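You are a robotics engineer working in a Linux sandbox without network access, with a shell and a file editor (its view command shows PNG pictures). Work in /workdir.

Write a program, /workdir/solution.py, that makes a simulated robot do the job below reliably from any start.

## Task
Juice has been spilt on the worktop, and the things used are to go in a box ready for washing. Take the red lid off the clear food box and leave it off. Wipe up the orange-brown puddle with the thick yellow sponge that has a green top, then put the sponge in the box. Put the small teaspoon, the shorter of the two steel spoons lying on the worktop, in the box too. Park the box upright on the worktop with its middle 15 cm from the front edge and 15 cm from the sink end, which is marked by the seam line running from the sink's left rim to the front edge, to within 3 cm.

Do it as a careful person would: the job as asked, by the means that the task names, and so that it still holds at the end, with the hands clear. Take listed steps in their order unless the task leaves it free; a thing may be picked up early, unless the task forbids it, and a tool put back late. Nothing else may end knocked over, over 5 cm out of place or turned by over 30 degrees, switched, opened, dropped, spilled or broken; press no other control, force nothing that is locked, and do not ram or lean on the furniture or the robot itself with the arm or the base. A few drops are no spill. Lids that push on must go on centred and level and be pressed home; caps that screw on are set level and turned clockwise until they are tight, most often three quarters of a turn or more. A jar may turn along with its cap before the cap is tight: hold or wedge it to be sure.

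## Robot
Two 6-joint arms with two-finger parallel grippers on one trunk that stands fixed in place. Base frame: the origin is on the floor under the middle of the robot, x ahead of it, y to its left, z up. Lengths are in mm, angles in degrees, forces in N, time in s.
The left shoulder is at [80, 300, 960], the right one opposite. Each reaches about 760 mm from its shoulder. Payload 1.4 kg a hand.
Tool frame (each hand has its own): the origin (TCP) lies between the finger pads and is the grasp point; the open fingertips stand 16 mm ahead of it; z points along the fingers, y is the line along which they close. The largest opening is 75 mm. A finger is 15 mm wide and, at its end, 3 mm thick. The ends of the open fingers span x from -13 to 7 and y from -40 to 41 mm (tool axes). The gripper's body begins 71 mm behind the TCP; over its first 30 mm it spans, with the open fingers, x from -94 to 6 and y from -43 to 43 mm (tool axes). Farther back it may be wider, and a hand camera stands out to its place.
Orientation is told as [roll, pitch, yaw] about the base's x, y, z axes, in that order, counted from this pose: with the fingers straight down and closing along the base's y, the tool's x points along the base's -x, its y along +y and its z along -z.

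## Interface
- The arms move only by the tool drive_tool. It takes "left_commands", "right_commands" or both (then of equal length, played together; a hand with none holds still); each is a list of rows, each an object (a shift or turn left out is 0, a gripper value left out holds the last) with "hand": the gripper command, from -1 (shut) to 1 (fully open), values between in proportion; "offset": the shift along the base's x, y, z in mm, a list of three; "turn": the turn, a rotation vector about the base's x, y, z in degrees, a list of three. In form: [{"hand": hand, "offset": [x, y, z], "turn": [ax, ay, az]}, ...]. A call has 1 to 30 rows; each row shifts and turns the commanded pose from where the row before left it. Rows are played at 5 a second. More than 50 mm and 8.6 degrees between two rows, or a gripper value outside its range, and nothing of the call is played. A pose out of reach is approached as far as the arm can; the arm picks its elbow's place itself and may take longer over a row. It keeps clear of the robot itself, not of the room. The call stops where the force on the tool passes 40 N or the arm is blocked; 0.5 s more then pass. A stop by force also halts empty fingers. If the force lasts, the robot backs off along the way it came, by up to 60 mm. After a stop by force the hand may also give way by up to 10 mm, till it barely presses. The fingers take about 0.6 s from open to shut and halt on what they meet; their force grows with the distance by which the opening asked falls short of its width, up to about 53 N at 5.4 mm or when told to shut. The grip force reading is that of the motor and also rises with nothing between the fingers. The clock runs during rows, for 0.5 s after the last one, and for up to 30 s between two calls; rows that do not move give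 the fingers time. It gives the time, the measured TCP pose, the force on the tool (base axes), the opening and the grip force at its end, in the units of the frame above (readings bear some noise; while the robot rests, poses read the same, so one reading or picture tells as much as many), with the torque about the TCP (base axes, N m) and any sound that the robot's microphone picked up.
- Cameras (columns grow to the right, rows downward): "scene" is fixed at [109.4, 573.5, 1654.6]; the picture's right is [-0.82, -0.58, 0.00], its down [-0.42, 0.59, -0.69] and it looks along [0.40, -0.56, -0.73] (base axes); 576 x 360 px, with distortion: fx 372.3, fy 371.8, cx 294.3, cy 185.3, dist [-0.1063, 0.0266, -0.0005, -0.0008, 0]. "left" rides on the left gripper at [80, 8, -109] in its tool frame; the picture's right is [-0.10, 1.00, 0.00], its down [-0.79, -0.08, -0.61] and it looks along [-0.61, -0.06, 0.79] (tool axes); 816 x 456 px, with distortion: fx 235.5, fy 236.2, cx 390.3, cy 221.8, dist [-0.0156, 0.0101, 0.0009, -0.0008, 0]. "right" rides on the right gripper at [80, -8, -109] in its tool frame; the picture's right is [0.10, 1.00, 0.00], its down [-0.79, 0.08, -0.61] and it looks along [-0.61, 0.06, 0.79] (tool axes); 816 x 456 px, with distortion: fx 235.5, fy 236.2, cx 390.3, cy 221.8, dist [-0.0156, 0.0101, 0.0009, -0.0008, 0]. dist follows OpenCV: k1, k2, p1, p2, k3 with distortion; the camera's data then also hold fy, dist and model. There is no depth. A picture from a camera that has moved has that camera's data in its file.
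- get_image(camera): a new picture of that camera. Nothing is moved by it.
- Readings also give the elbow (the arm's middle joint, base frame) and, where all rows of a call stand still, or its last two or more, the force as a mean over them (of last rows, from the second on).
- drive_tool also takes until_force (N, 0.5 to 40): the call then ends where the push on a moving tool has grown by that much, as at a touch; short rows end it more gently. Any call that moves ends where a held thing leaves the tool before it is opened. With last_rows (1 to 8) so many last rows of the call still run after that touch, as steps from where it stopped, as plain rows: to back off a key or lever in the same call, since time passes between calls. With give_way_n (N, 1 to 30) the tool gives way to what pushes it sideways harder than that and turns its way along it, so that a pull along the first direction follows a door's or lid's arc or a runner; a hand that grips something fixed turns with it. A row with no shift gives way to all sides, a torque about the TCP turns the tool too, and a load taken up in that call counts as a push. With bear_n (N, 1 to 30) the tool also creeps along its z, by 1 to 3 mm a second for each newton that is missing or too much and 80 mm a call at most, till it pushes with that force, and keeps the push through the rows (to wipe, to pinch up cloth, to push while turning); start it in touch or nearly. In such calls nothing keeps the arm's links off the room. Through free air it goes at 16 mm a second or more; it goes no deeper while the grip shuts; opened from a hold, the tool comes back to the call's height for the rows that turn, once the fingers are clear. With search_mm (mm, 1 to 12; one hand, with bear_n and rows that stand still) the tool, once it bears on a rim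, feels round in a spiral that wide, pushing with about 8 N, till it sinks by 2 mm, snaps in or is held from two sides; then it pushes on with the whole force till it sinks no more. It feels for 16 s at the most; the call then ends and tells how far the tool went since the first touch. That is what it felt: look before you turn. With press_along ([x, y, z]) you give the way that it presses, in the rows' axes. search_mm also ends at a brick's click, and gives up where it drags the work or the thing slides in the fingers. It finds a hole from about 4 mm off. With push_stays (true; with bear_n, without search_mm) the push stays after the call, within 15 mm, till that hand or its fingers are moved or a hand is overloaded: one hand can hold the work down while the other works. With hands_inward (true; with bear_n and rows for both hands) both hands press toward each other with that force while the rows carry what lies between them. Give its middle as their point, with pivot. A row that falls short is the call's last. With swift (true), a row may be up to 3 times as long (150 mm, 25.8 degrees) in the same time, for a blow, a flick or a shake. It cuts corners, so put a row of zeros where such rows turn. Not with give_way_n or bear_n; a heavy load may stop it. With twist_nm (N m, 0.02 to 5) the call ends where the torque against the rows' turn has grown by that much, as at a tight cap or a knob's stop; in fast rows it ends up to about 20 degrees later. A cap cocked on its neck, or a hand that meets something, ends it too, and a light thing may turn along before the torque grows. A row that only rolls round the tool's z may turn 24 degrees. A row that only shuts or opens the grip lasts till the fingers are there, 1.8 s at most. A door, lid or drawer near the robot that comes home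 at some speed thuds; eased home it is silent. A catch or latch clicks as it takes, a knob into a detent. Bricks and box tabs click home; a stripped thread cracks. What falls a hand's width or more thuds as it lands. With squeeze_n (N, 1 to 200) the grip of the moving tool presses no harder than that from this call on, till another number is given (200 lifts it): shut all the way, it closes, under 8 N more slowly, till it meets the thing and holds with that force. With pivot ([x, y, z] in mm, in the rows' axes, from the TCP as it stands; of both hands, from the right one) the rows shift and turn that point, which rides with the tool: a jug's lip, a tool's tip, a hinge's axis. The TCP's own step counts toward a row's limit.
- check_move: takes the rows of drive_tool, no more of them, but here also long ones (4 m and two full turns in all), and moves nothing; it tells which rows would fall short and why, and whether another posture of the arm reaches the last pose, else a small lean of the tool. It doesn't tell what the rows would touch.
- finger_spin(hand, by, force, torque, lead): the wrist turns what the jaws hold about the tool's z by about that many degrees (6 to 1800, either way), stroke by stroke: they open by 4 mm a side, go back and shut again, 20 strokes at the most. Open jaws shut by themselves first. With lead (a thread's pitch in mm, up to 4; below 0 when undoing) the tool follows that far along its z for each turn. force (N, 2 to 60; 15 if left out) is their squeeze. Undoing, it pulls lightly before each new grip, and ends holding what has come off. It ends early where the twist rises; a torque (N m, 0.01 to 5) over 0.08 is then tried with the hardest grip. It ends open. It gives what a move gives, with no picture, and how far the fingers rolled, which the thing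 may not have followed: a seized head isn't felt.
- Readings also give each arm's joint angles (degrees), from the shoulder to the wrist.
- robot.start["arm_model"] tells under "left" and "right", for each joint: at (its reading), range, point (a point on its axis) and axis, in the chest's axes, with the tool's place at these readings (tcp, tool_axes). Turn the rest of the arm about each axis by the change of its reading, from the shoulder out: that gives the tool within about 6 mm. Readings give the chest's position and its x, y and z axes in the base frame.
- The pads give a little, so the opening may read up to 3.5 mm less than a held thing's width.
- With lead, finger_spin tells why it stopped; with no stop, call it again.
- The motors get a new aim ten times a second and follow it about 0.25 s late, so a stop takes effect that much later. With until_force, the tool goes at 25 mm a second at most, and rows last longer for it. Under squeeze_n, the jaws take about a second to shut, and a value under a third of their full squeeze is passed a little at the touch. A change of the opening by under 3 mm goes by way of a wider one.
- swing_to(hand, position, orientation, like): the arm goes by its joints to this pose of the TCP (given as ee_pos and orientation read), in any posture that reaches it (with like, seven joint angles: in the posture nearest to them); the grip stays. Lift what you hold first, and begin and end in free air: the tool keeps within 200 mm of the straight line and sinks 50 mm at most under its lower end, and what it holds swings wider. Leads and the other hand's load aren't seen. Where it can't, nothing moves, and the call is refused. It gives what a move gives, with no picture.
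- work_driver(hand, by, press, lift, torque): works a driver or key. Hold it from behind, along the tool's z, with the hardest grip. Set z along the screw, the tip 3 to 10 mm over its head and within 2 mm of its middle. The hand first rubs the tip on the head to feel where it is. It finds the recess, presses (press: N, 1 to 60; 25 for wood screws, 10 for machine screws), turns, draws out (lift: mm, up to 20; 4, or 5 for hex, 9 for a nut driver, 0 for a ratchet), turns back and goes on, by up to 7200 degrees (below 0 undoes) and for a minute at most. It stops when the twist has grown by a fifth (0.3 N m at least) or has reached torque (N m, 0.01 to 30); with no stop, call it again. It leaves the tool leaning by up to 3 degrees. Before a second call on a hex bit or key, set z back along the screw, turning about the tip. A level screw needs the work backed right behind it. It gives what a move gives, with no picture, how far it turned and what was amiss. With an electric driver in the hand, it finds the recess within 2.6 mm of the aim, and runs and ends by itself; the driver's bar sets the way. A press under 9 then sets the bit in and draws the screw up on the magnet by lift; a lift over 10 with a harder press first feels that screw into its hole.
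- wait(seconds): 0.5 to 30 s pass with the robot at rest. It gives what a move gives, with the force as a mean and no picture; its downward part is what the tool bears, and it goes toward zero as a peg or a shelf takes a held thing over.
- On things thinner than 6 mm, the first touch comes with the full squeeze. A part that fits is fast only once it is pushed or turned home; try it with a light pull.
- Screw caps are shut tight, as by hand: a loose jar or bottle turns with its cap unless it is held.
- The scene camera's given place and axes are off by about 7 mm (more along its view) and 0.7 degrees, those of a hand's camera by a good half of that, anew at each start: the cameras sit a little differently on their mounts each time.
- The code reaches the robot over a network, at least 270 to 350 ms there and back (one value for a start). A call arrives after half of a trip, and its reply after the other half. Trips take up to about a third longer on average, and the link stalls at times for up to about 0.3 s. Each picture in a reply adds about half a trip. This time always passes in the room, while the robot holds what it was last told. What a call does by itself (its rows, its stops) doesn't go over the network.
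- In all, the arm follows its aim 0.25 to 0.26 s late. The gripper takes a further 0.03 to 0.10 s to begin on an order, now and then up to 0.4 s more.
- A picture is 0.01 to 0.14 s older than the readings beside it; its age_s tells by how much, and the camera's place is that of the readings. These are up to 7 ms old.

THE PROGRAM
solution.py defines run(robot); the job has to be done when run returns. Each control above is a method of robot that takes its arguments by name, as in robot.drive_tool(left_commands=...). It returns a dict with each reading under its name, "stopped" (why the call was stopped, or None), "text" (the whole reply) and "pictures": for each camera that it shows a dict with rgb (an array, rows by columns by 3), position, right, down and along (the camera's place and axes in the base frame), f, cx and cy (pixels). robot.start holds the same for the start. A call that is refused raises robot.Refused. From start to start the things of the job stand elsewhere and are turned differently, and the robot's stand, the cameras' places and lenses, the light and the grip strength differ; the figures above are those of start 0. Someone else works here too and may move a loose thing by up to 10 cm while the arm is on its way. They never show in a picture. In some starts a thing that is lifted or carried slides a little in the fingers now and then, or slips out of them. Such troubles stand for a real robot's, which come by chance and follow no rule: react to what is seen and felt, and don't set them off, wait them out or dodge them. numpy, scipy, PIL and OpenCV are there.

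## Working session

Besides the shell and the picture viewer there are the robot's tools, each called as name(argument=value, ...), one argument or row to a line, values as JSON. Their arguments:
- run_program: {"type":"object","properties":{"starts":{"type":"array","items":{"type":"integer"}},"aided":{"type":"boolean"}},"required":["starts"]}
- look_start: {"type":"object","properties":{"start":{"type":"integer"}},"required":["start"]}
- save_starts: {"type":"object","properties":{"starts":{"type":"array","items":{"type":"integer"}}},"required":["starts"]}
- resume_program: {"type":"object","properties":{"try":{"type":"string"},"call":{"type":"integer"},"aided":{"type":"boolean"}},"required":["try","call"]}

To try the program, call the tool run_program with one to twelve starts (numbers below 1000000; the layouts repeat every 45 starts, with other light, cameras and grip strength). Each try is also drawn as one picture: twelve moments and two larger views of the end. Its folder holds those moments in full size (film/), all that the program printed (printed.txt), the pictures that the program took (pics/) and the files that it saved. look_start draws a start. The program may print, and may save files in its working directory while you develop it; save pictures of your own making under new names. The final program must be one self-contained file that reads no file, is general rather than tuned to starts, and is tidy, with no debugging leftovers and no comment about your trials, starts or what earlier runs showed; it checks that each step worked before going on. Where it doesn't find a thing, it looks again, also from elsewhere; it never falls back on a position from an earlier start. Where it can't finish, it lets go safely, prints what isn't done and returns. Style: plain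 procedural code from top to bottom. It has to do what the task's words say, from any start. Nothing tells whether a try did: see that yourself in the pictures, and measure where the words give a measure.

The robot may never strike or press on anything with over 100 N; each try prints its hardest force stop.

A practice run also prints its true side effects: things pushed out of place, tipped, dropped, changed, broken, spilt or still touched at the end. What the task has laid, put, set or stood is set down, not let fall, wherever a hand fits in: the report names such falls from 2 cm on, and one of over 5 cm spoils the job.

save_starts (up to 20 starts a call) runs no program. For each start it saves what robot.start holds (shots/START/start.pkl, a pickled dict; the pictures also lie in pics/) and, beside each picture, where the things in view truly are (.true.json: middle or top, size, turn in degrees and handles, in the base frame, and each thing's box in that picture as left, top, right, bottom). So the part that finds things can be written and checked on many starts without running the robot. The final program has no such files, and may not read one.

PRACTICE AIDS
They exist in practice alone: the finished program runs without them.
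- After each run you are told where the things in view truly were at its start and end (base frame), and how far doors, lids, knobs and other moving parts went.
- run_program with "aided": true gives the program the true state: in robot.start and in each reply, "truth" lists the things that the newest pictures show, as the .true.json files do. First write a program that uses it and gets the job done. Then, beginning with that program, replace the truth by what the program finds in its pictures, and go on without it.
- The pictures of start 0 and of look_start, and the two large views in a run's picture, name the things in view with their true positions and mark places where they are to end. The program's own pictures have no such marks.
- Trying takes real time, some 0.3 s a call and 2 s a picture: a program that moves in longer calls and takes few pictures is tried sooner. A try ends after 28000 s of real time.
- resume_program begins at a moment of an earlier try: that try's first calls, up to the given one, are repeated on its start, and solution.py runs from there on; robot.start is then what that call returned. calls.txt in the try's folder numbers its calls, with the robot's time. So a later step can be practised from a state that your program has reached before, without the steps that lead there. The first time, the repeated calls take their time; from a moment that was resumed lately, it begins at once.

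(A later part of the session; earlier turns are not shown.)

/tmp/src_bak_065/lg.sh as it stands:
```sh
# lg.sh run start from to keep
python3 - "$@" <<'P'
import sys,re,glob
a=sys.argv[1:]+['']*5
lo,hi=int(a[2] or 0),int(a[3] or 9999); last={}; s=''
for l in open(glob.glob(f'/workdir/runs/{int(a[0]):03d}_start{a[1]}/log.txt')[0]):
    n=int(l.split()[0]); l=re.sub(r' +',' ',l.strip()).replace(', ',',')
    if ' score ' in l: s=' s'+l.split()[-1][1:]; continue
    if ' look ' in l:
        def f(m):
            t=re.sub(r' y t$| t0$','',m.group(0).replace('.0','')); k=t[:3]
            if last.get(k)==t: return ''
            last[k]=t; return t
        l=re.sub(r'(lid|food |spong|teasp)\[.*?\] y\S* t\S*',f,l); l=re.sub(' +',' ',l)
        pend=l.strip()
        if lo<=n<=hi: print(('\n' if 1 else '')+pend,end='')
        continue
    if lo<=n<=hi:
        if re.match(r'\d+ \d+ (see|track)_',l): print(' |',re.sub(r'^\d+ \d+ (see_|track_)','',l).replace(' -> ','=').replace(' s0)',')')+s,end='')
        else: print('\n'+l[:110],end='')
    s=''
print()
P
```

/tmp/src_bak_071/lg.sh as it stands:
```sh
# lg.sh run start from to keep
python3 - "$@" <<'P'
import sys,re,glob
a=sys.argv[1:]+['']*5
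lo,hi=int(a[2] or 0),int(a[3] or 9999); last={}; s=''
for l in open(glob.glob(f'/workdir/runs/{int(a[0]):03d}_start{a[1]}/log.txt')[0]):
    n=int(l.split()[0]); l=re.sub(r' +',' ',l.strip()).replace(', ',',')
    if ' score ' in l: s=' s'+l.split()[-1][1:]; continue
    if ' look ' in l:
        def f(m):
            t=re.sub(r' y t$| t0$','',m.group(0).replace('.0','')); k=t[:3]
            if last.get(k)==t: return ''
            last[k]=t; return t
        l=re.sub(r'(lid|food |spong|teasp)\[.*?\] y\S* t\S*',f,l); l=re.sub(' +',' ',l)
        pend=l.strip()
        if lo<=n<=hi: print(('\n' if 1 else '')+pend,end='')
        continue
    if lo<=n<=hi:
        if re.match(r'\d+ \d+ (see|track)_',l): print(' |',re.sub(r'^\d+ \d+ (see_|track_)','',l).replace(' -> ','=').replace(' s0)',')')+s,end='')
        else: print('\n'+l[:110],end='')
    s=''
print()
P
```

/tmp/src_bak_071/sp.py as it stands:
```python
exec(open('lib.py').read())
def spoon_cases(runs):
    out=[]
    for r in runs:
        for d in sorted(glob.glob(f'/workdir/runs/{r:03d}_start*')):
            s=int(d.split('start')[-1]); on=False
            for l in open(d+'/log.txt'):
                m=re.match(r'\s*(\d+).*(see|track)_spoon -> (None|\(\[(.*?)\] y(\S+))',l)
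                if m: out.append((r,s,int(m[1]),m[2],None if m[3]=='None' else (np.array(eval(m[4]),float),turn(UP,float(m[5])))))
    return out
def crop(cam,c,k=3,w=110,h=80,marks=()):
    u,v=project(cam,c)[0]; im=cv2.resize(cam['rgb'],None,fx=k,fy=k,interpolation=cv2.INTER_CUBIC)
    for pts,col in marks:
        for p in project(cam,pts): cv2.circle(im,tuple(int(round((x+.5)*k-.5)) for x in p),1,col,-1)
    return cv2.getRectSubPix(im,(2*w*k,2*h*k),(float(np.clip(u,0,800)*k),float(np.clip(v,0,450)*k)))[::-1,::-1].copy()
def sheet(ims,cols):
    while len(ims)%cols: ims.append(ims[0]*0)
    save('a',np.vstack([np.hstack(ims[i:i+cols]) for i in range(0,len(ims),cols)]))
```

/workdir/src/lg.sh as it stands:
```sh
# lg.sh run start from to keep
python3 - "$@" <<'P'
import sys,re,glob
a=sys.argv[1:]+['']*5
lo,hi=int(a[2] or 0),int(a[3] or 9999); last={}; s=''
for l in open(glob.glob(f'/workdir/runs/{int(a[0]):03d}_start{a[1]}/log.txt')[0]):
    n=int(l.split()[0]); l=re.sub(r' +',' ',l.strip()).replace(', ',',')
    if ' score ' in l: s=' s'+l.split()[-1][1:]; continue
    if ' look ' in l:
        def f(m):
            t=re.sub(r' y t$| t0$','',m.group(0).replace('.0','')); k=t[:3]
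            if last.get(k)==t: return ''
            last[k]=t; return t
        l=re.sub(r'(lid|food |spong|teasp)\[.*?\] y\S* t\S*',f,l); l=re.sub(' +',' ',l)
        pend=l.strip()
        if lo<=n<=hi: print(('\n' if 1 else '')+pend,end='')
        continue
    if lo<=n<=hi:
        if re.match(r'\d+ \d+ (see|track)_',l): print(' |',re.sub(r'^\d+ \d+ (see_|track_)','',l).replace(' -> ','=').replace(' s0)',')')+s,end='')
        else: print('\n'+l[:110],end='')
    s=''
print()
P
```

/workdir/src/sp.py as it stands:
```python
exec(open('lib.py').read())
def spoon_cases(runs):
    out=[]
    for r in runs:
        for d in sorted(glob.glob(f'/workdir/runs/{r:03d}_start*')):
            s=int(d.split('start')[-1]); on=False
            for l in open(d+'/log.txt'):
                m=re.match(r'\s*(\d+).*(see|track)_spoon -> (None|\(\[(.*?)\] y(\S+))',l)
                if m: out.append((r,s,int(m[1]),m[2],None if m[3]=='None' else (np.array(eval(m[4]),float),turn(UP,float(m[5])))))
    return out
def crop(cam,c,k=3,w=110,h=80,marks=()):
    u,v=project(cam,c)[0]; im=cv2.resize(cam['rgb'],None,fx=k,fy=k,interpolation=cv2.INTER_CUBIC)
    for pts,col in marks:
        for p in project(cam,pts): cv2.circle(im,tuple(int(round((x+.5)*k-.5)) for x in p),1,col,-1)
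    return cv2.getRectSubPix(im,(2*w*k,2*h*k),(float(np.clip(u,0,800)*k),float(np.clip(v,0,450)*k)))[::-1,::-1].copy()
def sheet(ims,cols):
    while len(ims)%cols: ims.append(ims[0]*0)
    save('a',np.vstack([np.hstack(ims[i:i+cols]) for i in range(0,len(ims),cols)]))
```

run_program(
  starts=[94,95,96,103,104,105,106,110,114,118,121,125],
  aided=true,
)

```text
start 94: the program ran to its end; ended at 467 s after 271 calls; force stops 0; side effects: none; picture: runs/076_start94/film.png
truly, at the start (base frame, mm): food box middle [570.0, 100.0, 930.0], turned 0.0 degrees; sponge middle [632.0, -53.0, 916.0]; teaspoon middle [545.0, 252.0, 907.0], turned 81.0 degrees; worktop top [710.0, 570.0, 900.0], turned -90.0 degrees; scouring pad middle [480.0, 450.0, 905.0]; top kitchen drawer middle [572.0, 135.0, 777.0], slid to 0.0 (shut 0.0, open 475.0); lid middle [570.0, 100.0, 959.0], turned 0.0 degrees; second kitchen drawer middle [572.0, 135.0, 634.0], slid to 0.0 (shut 0.0, open 475.0)
truly, at the end (base frame, mm): food box middle [490.0, -67.0, 930.0], turned 10.0 degrees; sponge middle [488.0, -69.0, 920.0]; teaspoon middle [490.0, -62.0, 941.0], turned -176.0 degrees; worktop top [710.0, 570.0, 900.0], turned -90.0 degrees; scouring pad middle [480.0, 450.0, 905.0]; lid middle [440.0, 599.0, 913.0], turned -5.0 degrees; mug middle [460.0, 734.0, 954.0], turned -90.0 degrees; plain spoon middle [706.0, 492.0, 905.0], turned -2.0 degrees; side plate middle [710.0, 650.0, 910.0], turned -60.0 degrees
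truly, parts that move: top kitchen drawer slides from 0 (shut) to 475 (open) mm: 0 at the start, 0 to 0 on the way, 0 at the end; second kitchen drawer slides from 0 (shut) to 475 (open) mm: 0 at the start, 0 to 0 on the way, 0 at the end; right pan cupboard door turns from 0 (shut) to 108 (open) degrees: 0 at the start, 0 to 0 on the way, 0 at the end; third kitchen drawer slides from 0 (shut) to 475 (open) mm: 0 at the start, 0 to 0 on the way, 0 at the end

start 95: the program ran to its end; ended at 434 s after 265 calls; force stops 0; side effects: none; picture: runs/076_start95/film.png
truly, at the start (base frame, mm): food box middle [520.0, 0.0, 930.0], turned 0.0 degrees; sponge middle [656.0, -130.0, 916.0]; teaspoon middle [664.0, 199.0, 907.0], turned -90.0 degrees; worktop top [660.0, 470.0, 900.0], turned -90.0 degrees; scouring pad middle [430.0, 350.0, 905.0]; mug middle [410.0, 634.0, 954.0], turned -90.0 degrees; lid middle [520.0, 0.0, 959.0], turned 0.0 degrees; plain spoon middle [656.0, 392.0, 905.0], turned -2.0 degrees; top kitchen drawer middle [522.0, 35.0, 777.0], slid to 0.0 (shut 0.0, open 475.0)
truly, at the end (base frame, mm): food box middle [437.0, -170.0, 930.0], turned 10.0 degrees; sponge middle [444.0, -168.0, 920.0]; teaspoon middle [434.0, -178.0, 941.0], turned -7.0 degrees; scouring pad middle [433.0, 348.0, 905.0]; lid middle [427.0, 500.0, 913.0], turned -5.0 degrees; plain spoon middle [656.0, 392.0, 905.0], turned -2.0 degrees; slim teaspoon middle [731.0, -424.0, 826.0], turned 1.0 degrees; patterned fork middle [739.0, -461.0, 833.0], turned 47.0 degrees; slim teaspoon middle [732.0, -433.0, 826.0], turned 12.0 degrees
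truly, parts that move: top kitchen drawer slides from 0 (shut) to 475 (open) mm: 0 at the start, 0 to 0 on the way, 0 at the end; second kitchen drawer slides from 0 (shut) to 475 (open) mm: 0 at the start, 0 to 0 on the way, 0 at the end; spray bottle trigger turns from 0 (shut) to 20 (open) degrees: -0 at the start, -0 to -0 on the way, -0 at the end

start 96: the program ran to its end; ended at 509 s after 291 calls; force stops 0; side effects: none; picture: runs/076_start96/film.png
truly, at the start (base frame, mm): food box middle [570.0, 0.0, 930.0], turned 0.0 degrees; sponge middle [695.0, -168.0, 916.0]; teaspoon middle [688.0, 148.0, 907.0], turned 72.0 degrees; worktop top [710.0, 470.0, 900.0], turned -90.0 degrees; scouring pad middle [480.0, 350.0, 905.0]; top kitchen drawer middle [572.0, 35.0, 777.0], slid to 0.0 (shut 0.0, open 475.0); lid middle [570.0, 0.0, 959.0], turned 0.0 degrees; second kitchen drawer middle [572.0, 35.0, 634.0], slid to 0.0 (shut 0.0, open 475.0)
truly, at the end (base frame, mm): food box middle [489.0, -170.0, 930.0], turned 10.0 degrees; sponge middle [486.0, -171.0, 920.0]; teaspoon middle [494.0, -163.0, 942.0], turned 169.0 degrees; scouring pad middle [480.0, 350.0, 905.0]; plain spoon middle [706.0, 392.0, 905.0], turned -2.0 degrees
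truly, parts that move: top kitchen drawer slides from 0 (shut) to 475 (open) mm: 0 at the start, 0 to 0 on the way, 0 at the end; second kitchen drawer slides from 0 (shut) to 475 (open) mm: 0 at the start, 0 to 0 on the way, 0 at the end; spray bottle trigger turns from 0 (shut) to 20 (open) degrees: -0 at the start, -0 to -0 on the way, -0 at the end; third kitchen drawer slides from 0 (shut) to 475 (open) mm: 0 at the start, 0 to 0 on the way, 0 at the end

start 103: the program ran to its end; ended at 430 s after 270 calls; force stops 0; side effects: none; picture: runs/076_start103/film.png
truly, at the start (base frame, mm): food box middle [520.0, 0.0, 930.0], turned 0.0 degrees; sponge middle [683.0, -222.0, 916.0]; teaspoon middle [628.0, 240.0, 907.0], turned 178.0 degrees; worktop top [660.0, 470.0, 900.0], turned -90.0 degrees; scouring pad middle [430.0, 350.0, 905.0]; lid middle [520.0, 0.0, 959.0], turned 0.0 degrees; mug middle [410.0, 634.0, 954.0], turned -90.0 degrees; plain spoon middle [656.0, 392.0, 905.0], turned -2.0 degrees; top kitchen drawer middle [522.0, 35.0, 777.0], slid to 0.0 (shut 0.0, open 475.0)
truly, at the end (base frame, mm): food box middle [435.0, -167.0, 930.0], turned 10.0 degrees; sponge middle [441.0, -166.0, 920.0]; teaspoon middle [434.0, -171.0, 942.0], turned -166.0 degrees; worktop top [660.0, 470.0, 900.0], turned -90.0 degrees; mug middle [410.0, 634.0, 954.0], turned -90.0 degrees; side plate middle [660.0, 550.0, 910.0], turned -60.0 degrees; plain spoon middle [656.0, 392.0, 905.0], turned -2.0 degrees; slim teaspoon middle [731.0, -424.0, 826.0], turned 1.0 degrees; patterned fork middle [739.0, -461.0, 833.0], turned 47.0 degrees; slim teaspoon middle [732.0, -433.0, 826.0], turned 12.0 degrees
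truly, parts that move: top kitchen drawer slides from 0 (shut) to 475 (open) mm: 0 at the start, 0 to 0 on the way, 0 at the end; second kitchen drawer slides from 0 (shut) to 475 (open) mm: 0 at the start, 0 to 0 on the way, 0 at the end

start 104: the program ran to its end; ended at 478 s after 278 calls; force stops 0; side effects: none; picture: runs/076_start104/film.png
truly, at the start (base frame, mm): food box middle [520.0, 0.0, 930.0], turned 0.0 degrees; sponge middle [709.0, -247.0, 916.0]; teaspoon middle [523.0, 135.0, 907.0], turned -163.0 degrees; worktop top [660.0, 470.0, 900.0], turned -90.0 degrees; scouring pad middle [430.0, 350.0, 905.0]; mug middle [410.0, 634.0, 954.0], turned -90.0 degrees; lid middle [520.0, 0.0, 959.0], turned 0.0 degrees; plain spoon middle [656.0, 392.0, 905.0], turned -2.0 degrees; top kitchen drawer middle [522.0, 35.0, 777.0], slid to 0.0 (shut 0.0, open 475.0)
truly, at the end (base frame, mm): food box middle [438.0, -173.0, 930.0], turned 10.0 degrees; sponge middle [438.0, -173.0, 920.0]; teaspoon middle [439.0, -175.0, 942.0], turned -168.0 degrees; scouring pad middle [430.0, 350.0, 905.0]; slim teaspoon middle [731.0, -424.0, 826.0], turned 1.0 degrees; patterned fork middle [739.0, -461.0, 833.0], turned 47.0 degrees; slim teaspoon middle [732.0, -433.0, 826.0], turned 12.0 degrees
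truly, parts that move: top kitchen drawer slides from 0 (shut) to 475 (open) mm: 0 at the start, 0 to 0 on the way, 0 at the end; second kitchen drawer slides from 0 (shut) to 475 (open) mm: 0 at the start, 0 to 0 on the way, 0 at the end

start 105: the program ran to its end; ended at 467 s after 285 calls; force stops 1, the hardest at 40 N; side effects: none; picture: runs/076_start105/film.png
truly, at the start (base frame, mm): food box middle [520.0, 50.0, 930.0], turned 0.0 degrees; sponge middle [622.0, -83.0, 916.0]; teaspoon middle [684.0, 160.0, 907.0], turned 0.0 degrees; worktop top [660.0, 520.0, 900.0], turned -90.0 degrees; scouring pad middle [430.0, 400.0, 905.0]; lid middle [520.0, 50.0, 959.0], turned 0.0 degrees; top kitchen drawer middle [522.0, 85.0, 777.0], slid to 0.0 (shut 0.0, open 475.0); mug middle [410.0, 684.0, 954.0], turned -90.0 degrees; plain spoon middle [656.0, 442.0, 905.0], turned -2.0 degrees
truly, at the end (base frame, mm): food box middle [439.0, -125.0, 930.0], turned 10.0 degrees; sponge middle [438.0, -126.0, 920.0]; teaspoon middle [381.0, -121.0, 957.0], turned 7.0 degrees; worktop top [660.0, 520.0, 900.0], turned -90.0 degrees; scouring pad middle [419.0, 388.0, 905.0]; lid middle [441.0, 567.0, 913.0], turned -7.0 degrees; mug middle [410.0, 684.0, 954.0], turned -90.0 degrees; plain spoon middle [656.0, 442.0, 905.0], turned -2.0 degrees; side plate middle [660.0, 600.0, 910.0], turned -60.0 degrees; patterned fork middle [739.0, -411.0, 833.0], turned 47.0 degrees; slim teaspoon middle [731.0, -374.0, 826.0], turned 1.0 degrees; small whisk middle [763.0, -428.0, 845.0], turned 84.0 degrees; slim teaspoon middle [732.0, -383.0, 826.0], turned 12.0 degrees; bowl middle [741.0, -565.0, 882.0], turned -90.0 degrees
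truly, parts that move: top kitchen drawer slides from 0 (shut) to 475 (open) mm: 0 at the start, 0 to 0 on the way, 0 at the end; second kitchen drawer slides from 0 (shut) to 475 (open) mm: 0 at the start, 0 to 0 on the way, 0 at the end; spray bottle trigger turns from 0 (shut) to 20 (open) degrees: -0 at the start, -0 to -0 on the way, -0 at the end

start 106: the program ran to its end; ended at 404 s after 234 calls; force stops 0; side effects: none; picture: runs/076_start106/film.png
truly, at the start (base frame, mm): food box middle [570.0, 0.0, 930.0], turned 0.0 degrees; sponge middle [662.0, -125.0, 916.0]; teaspoon middle [585.0, 224.0, 907.0], turned -147.0 degrees; worktop top [710.0, 470.0, 900.0], turned -90.0 degrees; scouring pad middle [480.0, 350.0, 905.0]; top kitchen drawer middle [572.0, 35.0, 777.0], slid to 0.0 (shut 0.0, open 475.0); lid middle [570.0, 0.0, 959.0], turned 0.0 degrees; second kitchen drawer middle [572.0, 35.0, 634.0], slid to 0.0 (shut 0.0, open 475.0)
truly, at the end (base frame, mm): food box middle [491.0, -167.0, 930.0], turned 10.0 degrees; sponge middle [496.0, -168.0, 920.0]; teaspoon middle [489.0, -169.0, 942.0], turned -171.0 degrees; worktop top [710.0, 470.0, 900.0], turned -90.0 degrees; scouring pad middle [480.0, 350.0, 905.0]; lid middle [455.0, 506.0, 913.0], turned -4.0 degrees; side plate middle [710.0, 550.0, 910.0], turned -60.0 degrees; plain spoon middle [706.0, 392.0, 905.0], turned -2.0 degrees
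truly, parts that move: top kitchen drawer slides from 0 (shut) to 475 (open) mm: 0 at the start, 0 to 0 on the way, 0 at the end; second kitchen drawer slides from 0 (shut) to 475 (open) mm: 0 at the start, 0 to 0 on the way, 0 at the end; right pan cupboard door turns from 0 (shut) to 108 (open) degrees: 0 at the start, 0 to 0 on the way, 0 at the end

start 110: the program ran to its end; ended at 427 s after 257 calls; force stops 0; side effects: none; picture: runs/076_start110/film.png
truly, at the start (base frame, mm): food box middle [620.0, 50.0, 930.0], turned 0.0 degrees; sponge middle [822.0, -195.0, 916.0]; teaspoon middle [579.0, 302.0, 907.0], turned 3.0 degrees; worktop top [760.0, 520.0, 900.0], turned -90.0 degrees; scouring pad middle [530.0, 400.0, 905.0]; top kitchen drawer middle [622.0, 85.0, 777.0], slid to 0.0 (shut 0.0, open 475.0); lid middle [620.0, 50.0, 959.0], turned 0.0 degrees
truly, at the end (base frame, mm): food box middle [537.0, -114.0, 930.0], turned 11.0 degrees; sponge middle [533.0, -116.0, 920.0]; teaspoon middle [536.0, -117.0, 942.0], turned 12.0 degrees; worktop top [760.0, 520.0, 900.0], turned -90.0 degrees; scouring pad middle [504.0, 380.0, 905.0]; lid middle [538.0, 554.0, 913.0], turned -6.0 degrees; plain spoon middle [756.0, 442.0, 905.0], turned -2.0 degrees
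truly, parts that move: top kitchen drawer slides from 0 (shut) to 475 (open) mm: 0 at the start, 0 to 0 on the way, 0 at the end; second kitchen drawer slides from 0 (shut) to 475 (open) mm: 0 at the start, 0 to 0 on the way, 0 at the end; right pan cupboard door turns from 0 (shut) to 108 (open) degrees: 0 at the start, 0 to 0 on the way, 0 at the end

start 114: the program ran to its end; ended at 482 s after 276 calls; force stops 0; side effects: none; picture: runs/076_start114/film.png
truly, at the start (base frame, mm): food box middle [620.0, 50.0, 930.0], turned 0.0 degrees; sponge middle [706.0, -76.0, 916.0]; teaspoon middle [683.0, 273.0, 907.0], turned -115.0 degrees; worktop top [760.0, 520.0, 900.0], turned -90.0 degrees; scouring pad middle [530.0, 400.0, 905.0]; top kitchen drawer middle [622.0, 85.0, 777.0], slid to 0.0 (shut 0.0, open 475.0); lid middle [620.0, 50.0, 959.0], turned 0.0 degrees
truly, at the end (base frame, mm): food box middle [536.0, -114.0, 930.0], turned 11.0 degrees; sponge middle [529.0, -116.0, 920.0]; teaspoon middle [533.0, -113.0, 942.0], turned -149.0 degrees; worktop top [760.0, 520.0, 900.0], turned -90.0 degrees; scouring pad middle [530.0, 400.0, 905.0]; lid middle [504.0, 555.0, 913.0], turned -6.0 degrees; plain spoon middle [756.0, 442.0, 905.0], turned -2.0 degrees
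truly, parts that move: top kitchen drawer slides from 0 (shut) to 475 (open) mm: 0 at the start, 0 to 0 on the way, 0 at the end; second kitchen drawer slides from 0 (shut) to 475 (open) mm: 0 at the start, 0 to 0 on the way, 0 at the end; right pan cupboard door turns from 0 (shut) to 108 (open) degrees: 0 at the start, 0 to 0 on the way, 0 at the end; spray bottle trigger turns from 0 (shut) to 20 (open) degrees: -0 at the start, -0 to -0 on the way, -0 at the end

start 118: the program ran to its end; ended at 401 s after 241 calls; force stops 0; side effects: none; picture: runs/076_start118/film.png
truly, at the start (base frame, mm): food box middle [620.0, 100.0, 930.0], turned 0.0 degrees; sponge middle [674.0, -132.0, 916.0]; teaspoon middle [610.0, 191.0, 907.0], turned -164.0 degrees; worktop top [760.0, 570.0, 900.0], turned -90.0 degrees; scouring pad middle [530.0, 450.0, 905.0]; top kitchen drawer middle [622.0, 135.0, 777.0], slid to 0.0 (shut 0.0, open 475.0); lid middle [620.0, 100.0, 959.0], turned 0.0 degrees; second kitchen drawer middle [622.0, 135.0, 634.0], slid to 0.0 (shut 0.0, open 475.0)
truly, at the end (base frame, mm): food box middle [537.0, -71.0, 930.0], turned 10.0 degrees; sponge middle [538.0, -70.0, 920.0]; teaspoon middle [545.0, -76.0, 942.0], turned -149.0 degrees; scouring pad middle [530.0, 450.0, 905.0]; plain spoon middle [756.0, 492.0, 905.0], turned -2.0 degrees
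truly, parts that move: top kitchen drawer slides from 0 (shut) to 475 (open) mm: 0 at the start, 0 to 0 on the way, 0 at the end; second kitchen drawer slides from 0 (shut) to 475 (open) mm: 0 at the start, 0 to 0 on the way, 0 at the end; right pan cupboard door turns from 0 (shut) to 108 (open) degrees: 0 at the start, 0 to 0 on the way, 0 at the end; third kitchen drawer slides from 0 (shut) to 475 (open) mm: 0 at the start, 0 to 0 on the way, 0 at the end

start 121: the program ran to its end; ended at 221 s after 124 calls; force stops 0; side effects: sponge was laid on the spill, not wiped over it; picture: runs/076_start121/film.png
truly, at the start (base frame, mm): food box middle [570.0, 50.0, 930.0], turned 0.0 degrees; sponge middle [656.0, -117.0, 916.0]; teaspoon middle [676.0, 253.0, 907.0], turned -75.0 degrees; worktop top [710.0, 520.0, 900.0], turned -90.0 degrees; scouring pad middle [480.0, 400.0, 905.0]; top kitchen drawer middle [572.0, 85.0, 777.0], slid to 0.0 (shut 0.0, open 475.0); lid middle [570.0, 50.0, 959.0], turned 0.0 degrees; second kitchen drawer middle [572.0, 85.0, 634.0], slid to 0.0 (shut 0.0, open 475.0)
truly, at the end (base frame, mm): food box middle [555.0, 491.0, 934.0], turned 79.0 degrees; sponge middle [656.0, -117.0, 916.0]; teaspoon middle [676.0, 253.0, 907.0], turned -75.0 degrees; worktop top [710.0, 520.0, 900.0], turned -90.0 degrees; scouring pad middle [477.0, 402.0, 905.0]; lid middle [466.0, 565.0, 943.0], turned -13.0 degrees; mug middle [460.0, 684.0, 954.0], turned -90.0 degrees; plain spoon middle [706.0, 444.0, 905.0], turned -4.0 degrees; side plate middle [710.0, 600.0, 910.0], turned -60.0 degrees
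truly, parts that move: top kitchen drawer slides from 0 (shut) to 475 (open) mm: 0 at the start, 0 to 0 on the way, 0 at the end; second kitchen drawer slides from 0 (shut) to 475 (open) mm: 0 at the start, 0 to 0 on the way, 0 at the end; right pan cupboard door turns from 0 (shut) to 108 (open) degrees: 0 at the start, 0 to 0 on the way, 0 at the end
Stopped: the box was not found
Not done: wipe up the puddle; put the sponge in the box; put the teaspoon in the box; park the box

start 125: the program ran to its end; ended at 395 s after 243 calls; force stops 0; side effects: none; picture: runs/076_start125/film.png
truly, at the start (base frame, mm): food box middle [520.0, 100.0, 930.0], turned 0.0 degrees; sponge middle [670.0, -145.0, 916.0]; teaspoon middle [511.0, 210.0, 907.0], turned -165.0 degrees; worktop top [660.0, 570.0, 900.0], turned -90.0 degrees; scouring pad middle [430.0, 450.0, 905.0]; lid middle [520.0, 100.0, 959.0], turned 0.0 degrees; top kitchen drawer middle [522.0, 135.0, 777.0], slid to 0.0 (shut 0.0, open 475.0); plain spoon middle [656.0, 492.0, 905.0], turned -2.0 degrees
truly, at the end (base frame, mm): food box middle [437.0, -75.0, 930.0], turned 11.0 degrees; sponge middle [432.0, -76.0, 920.0]; teaspoon middle [436.0, -78.0, 941.0], turned -164.0 degrees; worktop top [660.0, 570.0, 900.0], turned -90.0 degrees; scouring pad middle [430.0, 450.0, 905.0]; lid middle [409.0, 595.0, 913.0], turned -4.0 degrees; plain spoon middle [656.0, 492.0, 905.0], turned -2.0 degrees; mug middle [410.0, 734.0, 954.0], turned -90.0 degrees; side plate middle [660.0, 650.0, 910.0], turned -60.0 degrees; bowl middle [741.0, -515.0, 882.0], turned -90.0 degrees; top kitchen drawer middle [522.0, 135.0, 777.0], slid to 0.0 (shut 0.0, open 475.0);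 small whisk middle [763.0, -378.0, 845.0], turned 84.0 degrees; patterned fork middle [739.0, -361.0, 833.0], turned 47.0 degrees; bowl middle [741.0, -515.0, 854.0], turned -90.0 degrees; slim teaspoon middle [731.0, -324.0, 826.0], turned 1.0 degrees; slim teaspoon middle [732.0, -333.0, 826.0], turned 12.0 degrees
truly, parts that move: top kitchen drawer slides from 0 (shut) to 475 (open) mm: 0 at the start, 0 to 0 on the way, 0 at the end; second kitchen drawer slides from 0 (shut) to 475 (open) mm: 0 at the start, 0 to 0 on the way, 0 at the end; right pan cupboard door turns from 0 (shut) to 108 (open) degrees: 0 at the start, 0 to 0 on the way, 0 at the end; third kitchen drawer slides from 0 (shut) to 475 (open) mm: 0 at the start, 0 to 0 on the way, 0 at the end
```

```bash
cd /workdir/src; python3 sm.py 076 230; python3 t39.py 076; sh lg.sh 076 121 54 125
```

```text
94 463s dragx3 | 193:R LEFT 197:R LEFT
95 430s dragx2 | 12:s-room_for_lid.36 14:s-room_for_lid.64 187:R LEFT 191:R LEFT
96 505s dragx3 topple_spongex1 | 139:s-sponge.57 171:R LEFT 172:R LEFT
103 426s dragx2 | 116:s-lid.00 208:R LEFT
104 475s dragx3 | 112:s-lid.00 213:R LEFT 217:R LEFT
105 463s dragx3 | 10:s-room_for_lid.95 12:s-room_for_lid.99 58:R the force on the tool passed its limit 170:R LEFT 202:R LEFT 225:s-spoon 235:sw3 239:L LEFT
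106 400s dragx1 | 8:s-room_for_lid.41
110 424s dragx1 | 11:s-lid.00 154:R LEFT 184:R LEFT 188:R LEFT 201:s-spoon 203:s-spoon.19 204:t-box.16 204:s-spoon.38 205:t-box.12 205:s-spoon 207:s-spoon.49
114 478s dragx3 topple_spongex1 | 137:s-sponge 168:R LEFT 198:R LEFT 231:sw3
118 397s dragx1 | 177:R LEFT 181:R LEFT
121 214s  | 96:L LEFT 97:L LEFT 106:s-box.11 108:s-box.12 110:s-box.13 112:s-box.17 114:s-box.14 116:s-box.17 118:s-box.12 120:s-box.18 122:s-box.14
125 391s dragx1 | 175:R LEFT 179:R LEFT 180:R LEFT 193:s-spoon
76 103 off [-61, -4, 34] dyaw 3 t 11 sep [9, 127, -8] 126 moves [[-56, -5, 15], [-53, -3, 2]]
76 104 off [-56, 0, 32] dyaw 0 t 7 sep [8, 132, -7] 132 moves [[-54, -1, 7], [-54, -1, 7]]
76 105 off [-59, 0, 32] dyaw 1 t 7 sep [-1, 109, -4] 111 moves [[-55, -1, 14], [-55, -3, 2]]
76 106 off [-58, -7, 34] dyaw 6 t 11 sep [7, 114, -13] 111 moves [[-56, -7, 16], [-51, -3, 3]]
76 110 off [-54, -5, 35] dyaw 4 t 11 sep [-10, 121, 4] 120 moves [[-56, -7, 17], [-50, -7, 4]]
76 114 off [-56, 1, 32] dyaw 0 t 7 sep [4, 115, -1] 115 moves [[-55, 1, 7], [-55, 0, 6]]
76 118 off [-54, -2, 35] dyaw 1 t 10 sep [7, 120, -10] 118 moves [[-56, -1, 18], [-55, 0, 4]]
76 121 off [-59, -4, 34] dyaw 3 t 11 sep [4, 124, -8] 122 moves [[-55, -6, 16], [-51, -3, 3]]
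76 125 off [-56, -1, 35] dyaw 1 t 10 sep [-2, 118, 3] 118 moves [[-54, -1, 17], [-56, -1, 4]]
76 94 off [-60, -3, 34] dyaw 3 t 11 sep [2, 123, -6] 123 moves [[-55, -5, 14], [-55, -5, 2]]
76 95 off [-58, -4, 34] dyaw 3 t 11 sep [-9, 119, 11] 117 moves [[-55, -6, 15], [-56, -5, 1]]
76 96 off [-59, -4, 34] dyaw 3 t 11 sep [4, 125, -1] 127 moves [[-54, -5, 14], [-53, -6, 8]]

54 88 grip left 50 -> 49.6 f0.0 at [454,24,969]
55 90 pop_lid -> ([501,50,957] y-30 s0)
55 90 > shift_lid(([501,50,957] y-30 s0))
60 99 look left [556,149,1008] lid[496,49,961] y-35 food [496,50,930] y-35 | lid=([497,49,961] y-35) s.00
62 101 look left [547,121,966] | lid=([498,47,963] y-35) s.91
66 107 look right [432,-45,1016] | lid=([498,53,964] y-35 s1) s.00
69 110 look right [448,-18,974] | lid=([498,53,964] y-35 s2) s.99
72 114 look left [537,100,965] lid[498,50,961] y-36 t1 food [498,50,930] y-36
73 114 look right [461,2,973]
73 114 SQUEEZED
78 125 shift_lid -> ([453,85,967] y-35 s0)
79 128 > lay_lid_aside(([453,85,967] y-35 s0),([462,548,913] y0 s0))
79 128 > pinch_lid(([453,85,967] y-35 s0),([-40,-49,2] y127 s80),8,track_askew_lid)
83 136 look left [322,29,1027] lid[450,83,964] y-33 t11 food [500,51,930] y-36 | lid=([455,87,964] y-33 s9) s.00
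85 138 look left [356,44,974] | lid=([459,87,962] y-33 s10) s.98
88 141 look left [378,56,963] | lid=([461,86,961] y-34 s11) s.96
90 147 grip left 0 -> 20.4 f9.7 at [400,68,962]
90 147 pinch_lid -> ([461,86,961] y-34 s0)
92 150 grip left 0 -> 15.5 f59.9 at [401,68,1008]
96 160 !! ['left'] stopped in row 2 (left hand): the held thing left the tool; the commanded pose is now the m
97 161 !! ['left'] stopped in row 1 (left hand): the held thing left the tool; the commanded pose is now the m
98 162 grip left 0 -> 0.0 f16.1 at [419,500,951]
99 163 grip left 26 -> 26.0 f0.1 at [419,500,952]
104 173 look left [428,519,1035] lid[466,565,943] y-13 t24 food [555,491,934] y79 t3 | lid=([469,564,942] y-13 s24) s.00
104 173 > put_box(left,([442,58,930] y20 s0),20)
106 178 look left [431,87,1055] | box=None s.11
108 182 look left [403,189,1118] | box=None s.12
110 187 look left [328,64,1118] | box=None s.13
112 192 look left [381,57,1031] | box=None s.17
114 196 look left [490,98,1068] | box=None s.14
116 200 look left [451,184,1044] | box=None s.17
118 205 look left [414,1,1068] | box=None s.12
120 210 look left [376,180,1057] | box=None s.18
122 214 look left [328,6,1087] | box=None s.14
122 214 > let_go()
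```

```bash
cd /workdir/src; sh lg.sh 076 105 195 290
```

```text
196 318 look right [428,62,1005] spong[429,64,988] | box=([445,65,933] y22) s.32
198 322 grip right 43.0 -> 41.0 f5.8 at [446,64,954]
199 324 grip right 37.0 -> 38.1 f6.5 at [446,65,953]
201 327 grip right 53.5 -> 53.8 f3.7 at [447,67,967]
202 328 !! ['right'] stopped in row 1 (right hand): the held thing left the tool; the commanded pose is now th
203 330 grip right 49.8 -> 52.8 f2.7 at [447,67,965]
205 333 grip right 64.0 -> 64.3 f0.1 at [444,65,969]
206 334 grip right 60.3 -> 60.5 f0.1 at [444,65,970]
210 338 look right [385,10,1048] food [446,66,930] y21 spong[446,65,920] | box=([447,62,939] y24) s.46
211 338 look right [385,10,1048] | load=[5735,0]
212 345 > load_spoon()
212 345 > take_spoon([579,216,900])
213 346 grip left 75 -> 74.6 f0.1 at [391,406,1085]
215 348 look left [526,222,1046] | box=([448,65,943] y20) s.23 | spoon=([699,149,905] y-1) s.47 | spoon=([699,149,905] y-1)
215 348 spoon_hold -> None
215 348 > drag(left,([699,149,905] y-1 s0),track_spoon,[-16,-8,2],60,[-109,26,0],0)
218 353 look left [634,154,986] teasp[644,118,907] y-2 t18 | spoon=([706,123,896] y8) s.30
221 357 look left [685,113,938] teasp[649,125,913] y-15 t39 | spoon=([672,144,899] y-8) s.31
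222 359 grip left 75 -> 73.9 f0.1 at [698,112,966]
225 364 look left [509,193,1044] teasp[639,118,907] y-11 t18 | box=([449,61,937] y22) s.19 | spoon=None
227 367 look left [454,283,1122] | box=([446,73,945] y20) s.35 | spoon=([659,103,896] y-12) s.56 | spoon=([659,103,896] y-12)
227 367 spoon_hold -> ([-5,0,18] y170 s43)
230 371 look left [620,117,986] | spoon=([661,99,899] y-11) s.44
235 377 swinging 3
235 377 look left [646,103,937] | spoon=([665,87,894] y-19) s.41
239 385 !! ['left'] stopped in row 1 (left hand): the held thing left the tool; the commanded pose is now the 
240 386 grip left 0 -> 8.0 f36.5 at [670,85,937]
241 388 take_spoon -> [-5.00,44.94]
244 391 look left [444,63,1046] teasp[429,99,1032] y-50 t85 | box=([444,52,945] y20) s.50
246 397 look left [377,30,1042] teasp[372,49,1010] y-3 t97 | box=([411,52,952] y26) s.31
249 400 look left [361,29,1026] teasp[354,49,999] y6 t97 | box=([428,59,942] y39) s.26
251 404 look left [442,53,1046] teasp[428,89,1035] y-52 t80 | box=([443,54,944] y21) s.58
253 410 look left [376,31,1040] teasp[372,50,1008] y-2 t97 | box=([428,47,947] y19) s.28
256 412 look left [375,30,1018] teasp[368,51,988] y-1 t96 | box=([431,57,944] y35) s.30
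260 421 grip left 16 -> 16.3 f0.0 at [409,37,975]
263 426 look left [422,69,1037] food [453,66,930] y21 spong[451,64,920] teasp[395,55,957] y19 t16 | box=([453,56,946] y19) s.42
264 426 look left [422,69,1037] | load=[4033,1009]
264 426 > park_box()
267 435 look right [394,5,1054] | box=([451,63,935] y22) s.55
267 435 > slide_box(right,([451,63,935] y22 s0),([439,-124,930] y10 s0))
269 439 look right [434,12,1046] | box=([451,61,935] y21) s.49
271 441 look right [458,20,1000] | box=([452,62,935] y22) s.45
274 448 grip right 0 -> 7.0 f35.0 at [469,26,964]
277 455 grip right 30 -> 29.8 f0.0 at [445,-164,962]
281 459 look right [429,-129,1033] food [439,-125,930] y10 spong[438,-126,920] teasp[381,-121,957] y7 t17 | box=([437,-124,933] y9) s.54
283 463 look right [305,-226,1116] | marks=[286,-273,900] | box=([435,-127,934] y10) s.52
283 463 > let_go()
```

```bash
cd /workdir/src; python3 sh.py 076 105 215,218,221,230,235,244,249,256,264 3 0.66
```

```text
9
```

View /workdir/v/a.png

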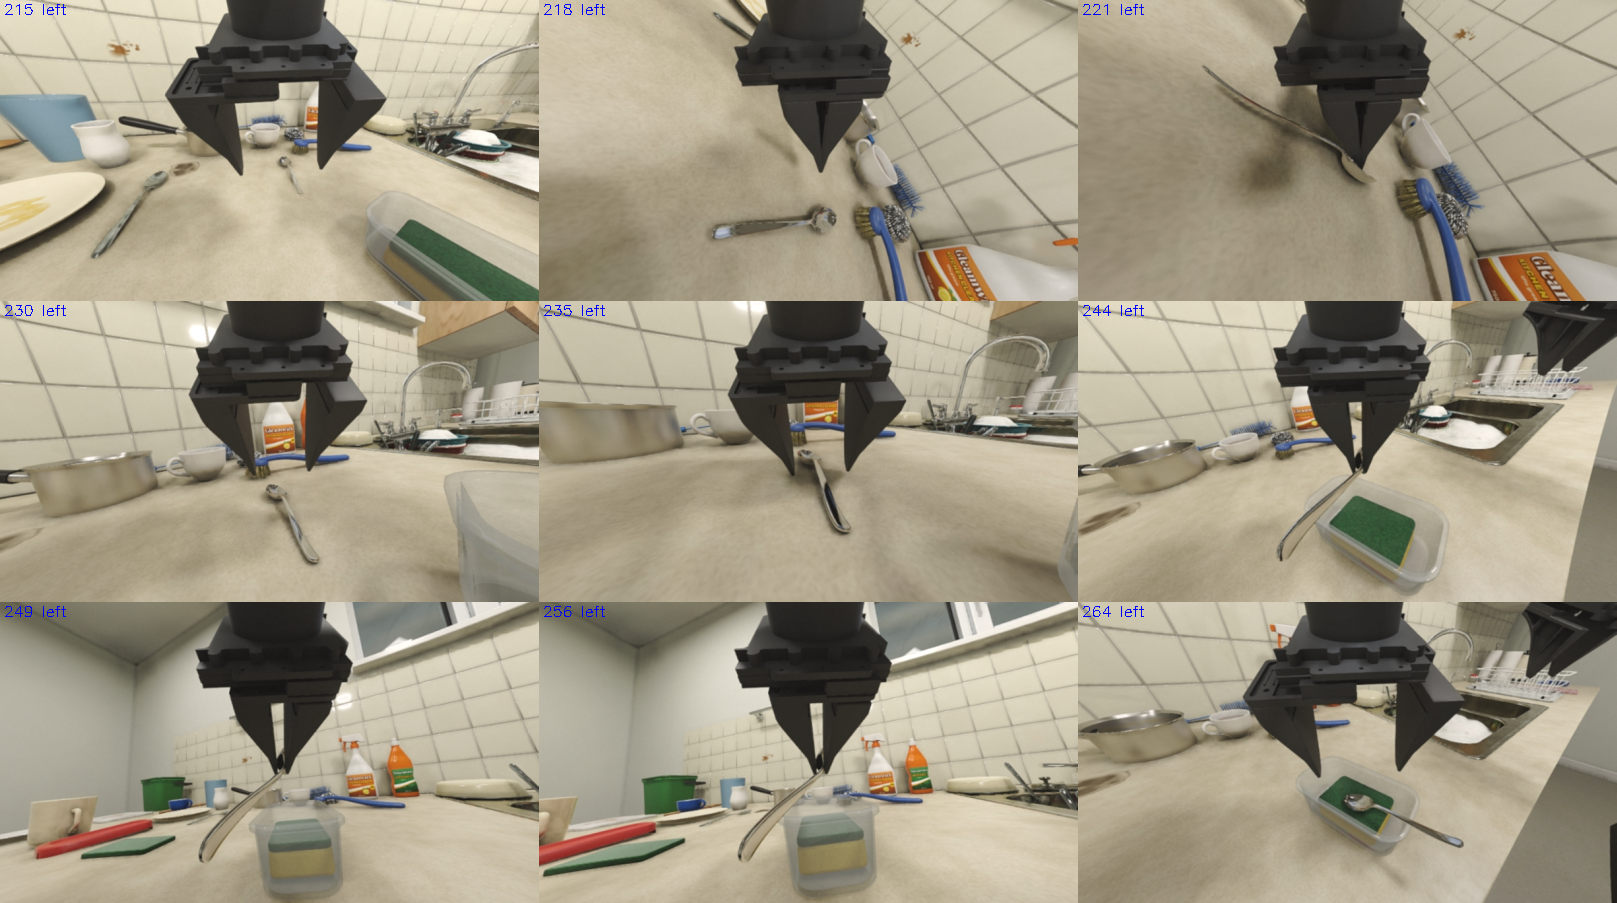

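```bash
cd /workdir/src; grep -E "^(22[89]|23[0-9]|24[01]) " ../runs/076_start105/joints.txt | cut -c1-200; python3 t22.py 076:105:227,076:105:230,076:105:235,076:105:218 2 1.0; cat t22.py | head -40
```

```text
228 left rows 7 aim [-18.5  43.   45.5  43.   -0.4   6.9] q [-18.4  40.5  47.5  42.6  -0.8   7.1] read [18.4 40.6  0.  47.4 42.7 89.2 -7.1] p [619, 118, 1040] F [-11, 5, -5]
229 left rows 1 aim [-18.5  39.2  61.5  30.5  -0.4   7.6] q [-18.4  39.3  61.2  31.4  -0.8   7.3] read [18.4 39.3  0.  61.2 31.3 89.2 -7.3] p [620, 117, 986] F [14, -5, 3]
231 left rows 3 aim [-18.   57.9  35.2  44.2  -2.6   2.9] q [-18.2  54.4  38.3  40.6  -2.3   3. ] read [18.2 54.6  0.  37.9 40.9 87.7 -3. ] p [654, 100, 965] F [-14, 4, -4]
232 left rows 2 aim [-18.   57.9  35.2  44.2  -1.8   3.5] q [-18.2  57.4  35.8  44.3  -2.1   3.3] read [18.2 57.4  0.  35.7 44.4 87.8 -3.3] p [648, 103, 942] F [0, 1, 0]
236 left rows 3 aim [-18.6  54.4  48.5  29.2  -6.6  10.3] q [-18.5  54.9  47.9  31.4  -5.6   9.9] read [18.5 54.9  0.  47.9 31.4 84.4 -9.9] p [655, 92, 917] F [8, -2, 4]
237 left rows 1 aim [-18.6  54.4  48.5  29.2  -6.6  10.3] q [-18.4  53.8  47.9  29.2  -6.3  10.3] read [ 18.4  53.7   0.   47.9  29.2  83.7 -10.3] p [662, 89, 936] F [7, -1, 6]
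238 left rows 6 aim [-18.6  56.3  50.8  28.6  -5.8   9.6] q [-18.3  53.3  49.6  27.7  -6.6  10. ] read [ 18.3  53.3   0.   49.6  27.7  83.5 -10. ] p [662, 89, 932] F [-6, 3, 8]
239 left rows 2 aim [-18.6  56.3  50.8  28.6  -5.8   9.6] q [-18.4  53.4  50.1  24.5  -6.9   9.8] read [18.4 53.4  0.  50.2 24.4 83.1 -9.8] p [670, 84, 937] F [-2, 1, 1]
240 left rows 2 aim [-18.4  53.4  50.1  24.5  -6.9   9.8] q [-18.2  53.3  50.4  24.3  -7.    9.8] read [18.3 53.3  0.  50.2 24.4 83.  -9.8] p [670, 85, 937] F [1, 0, 0]
241 left rows 3 aim [-18.4  55.9  36.3  38.8  -6.2  10.3] q [-18.3  55.3  37.2  39.4  -6.4  10.3] read [ 18.3  55.4   0.   36.9  39.6  83.6 -10.3] p [659, 91, 967] F [-13, 4, -4]
exec(open('sp.py').read())
# t22.py run start:call,... : overlay logged estimates
def logged(r,s,n):
    out=[]
    for l in open(rundir(r,s)+'/log.txt'):
        m=re.match(r'\s*(\d+).*(?:see|track)_(\w+) -> \(\[(.*?)\] y(\S+)',l)
        if m and int(m[1])==n: out.append((m[2],np.array(eval(m[3]),float),turn(UP,float(m[4]))))
    return out
ims=[]; sc=float(sys.argv[3])
for item in sys.argv[1].split(','):
    r,s,n=map(int,item.split(':')); cam=getcam(r,s,n); im=cam['rgb'].copy()
    for k,c,a in logged(r,s,n):
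        pts={'box':np.vstack([rim(162,90,30,27)[0],rim(138,70,18,-28)[0]]),'sponge':SPONGE,'spoon':spoon_outline()[::2]}.get(k,LID)
        draw(im,cam,pts@a.T+c)
    im=cv2.resize(im[::-1,::-1],None,fx=sc,fy=sc,interpolation=cv2.INTER_AREA).copy(); cv2.putText(im,item,(3,14),0,.5,(255,0,0),1); ims.append(im)
sheet(ims,int(sys.argv[2]))
```

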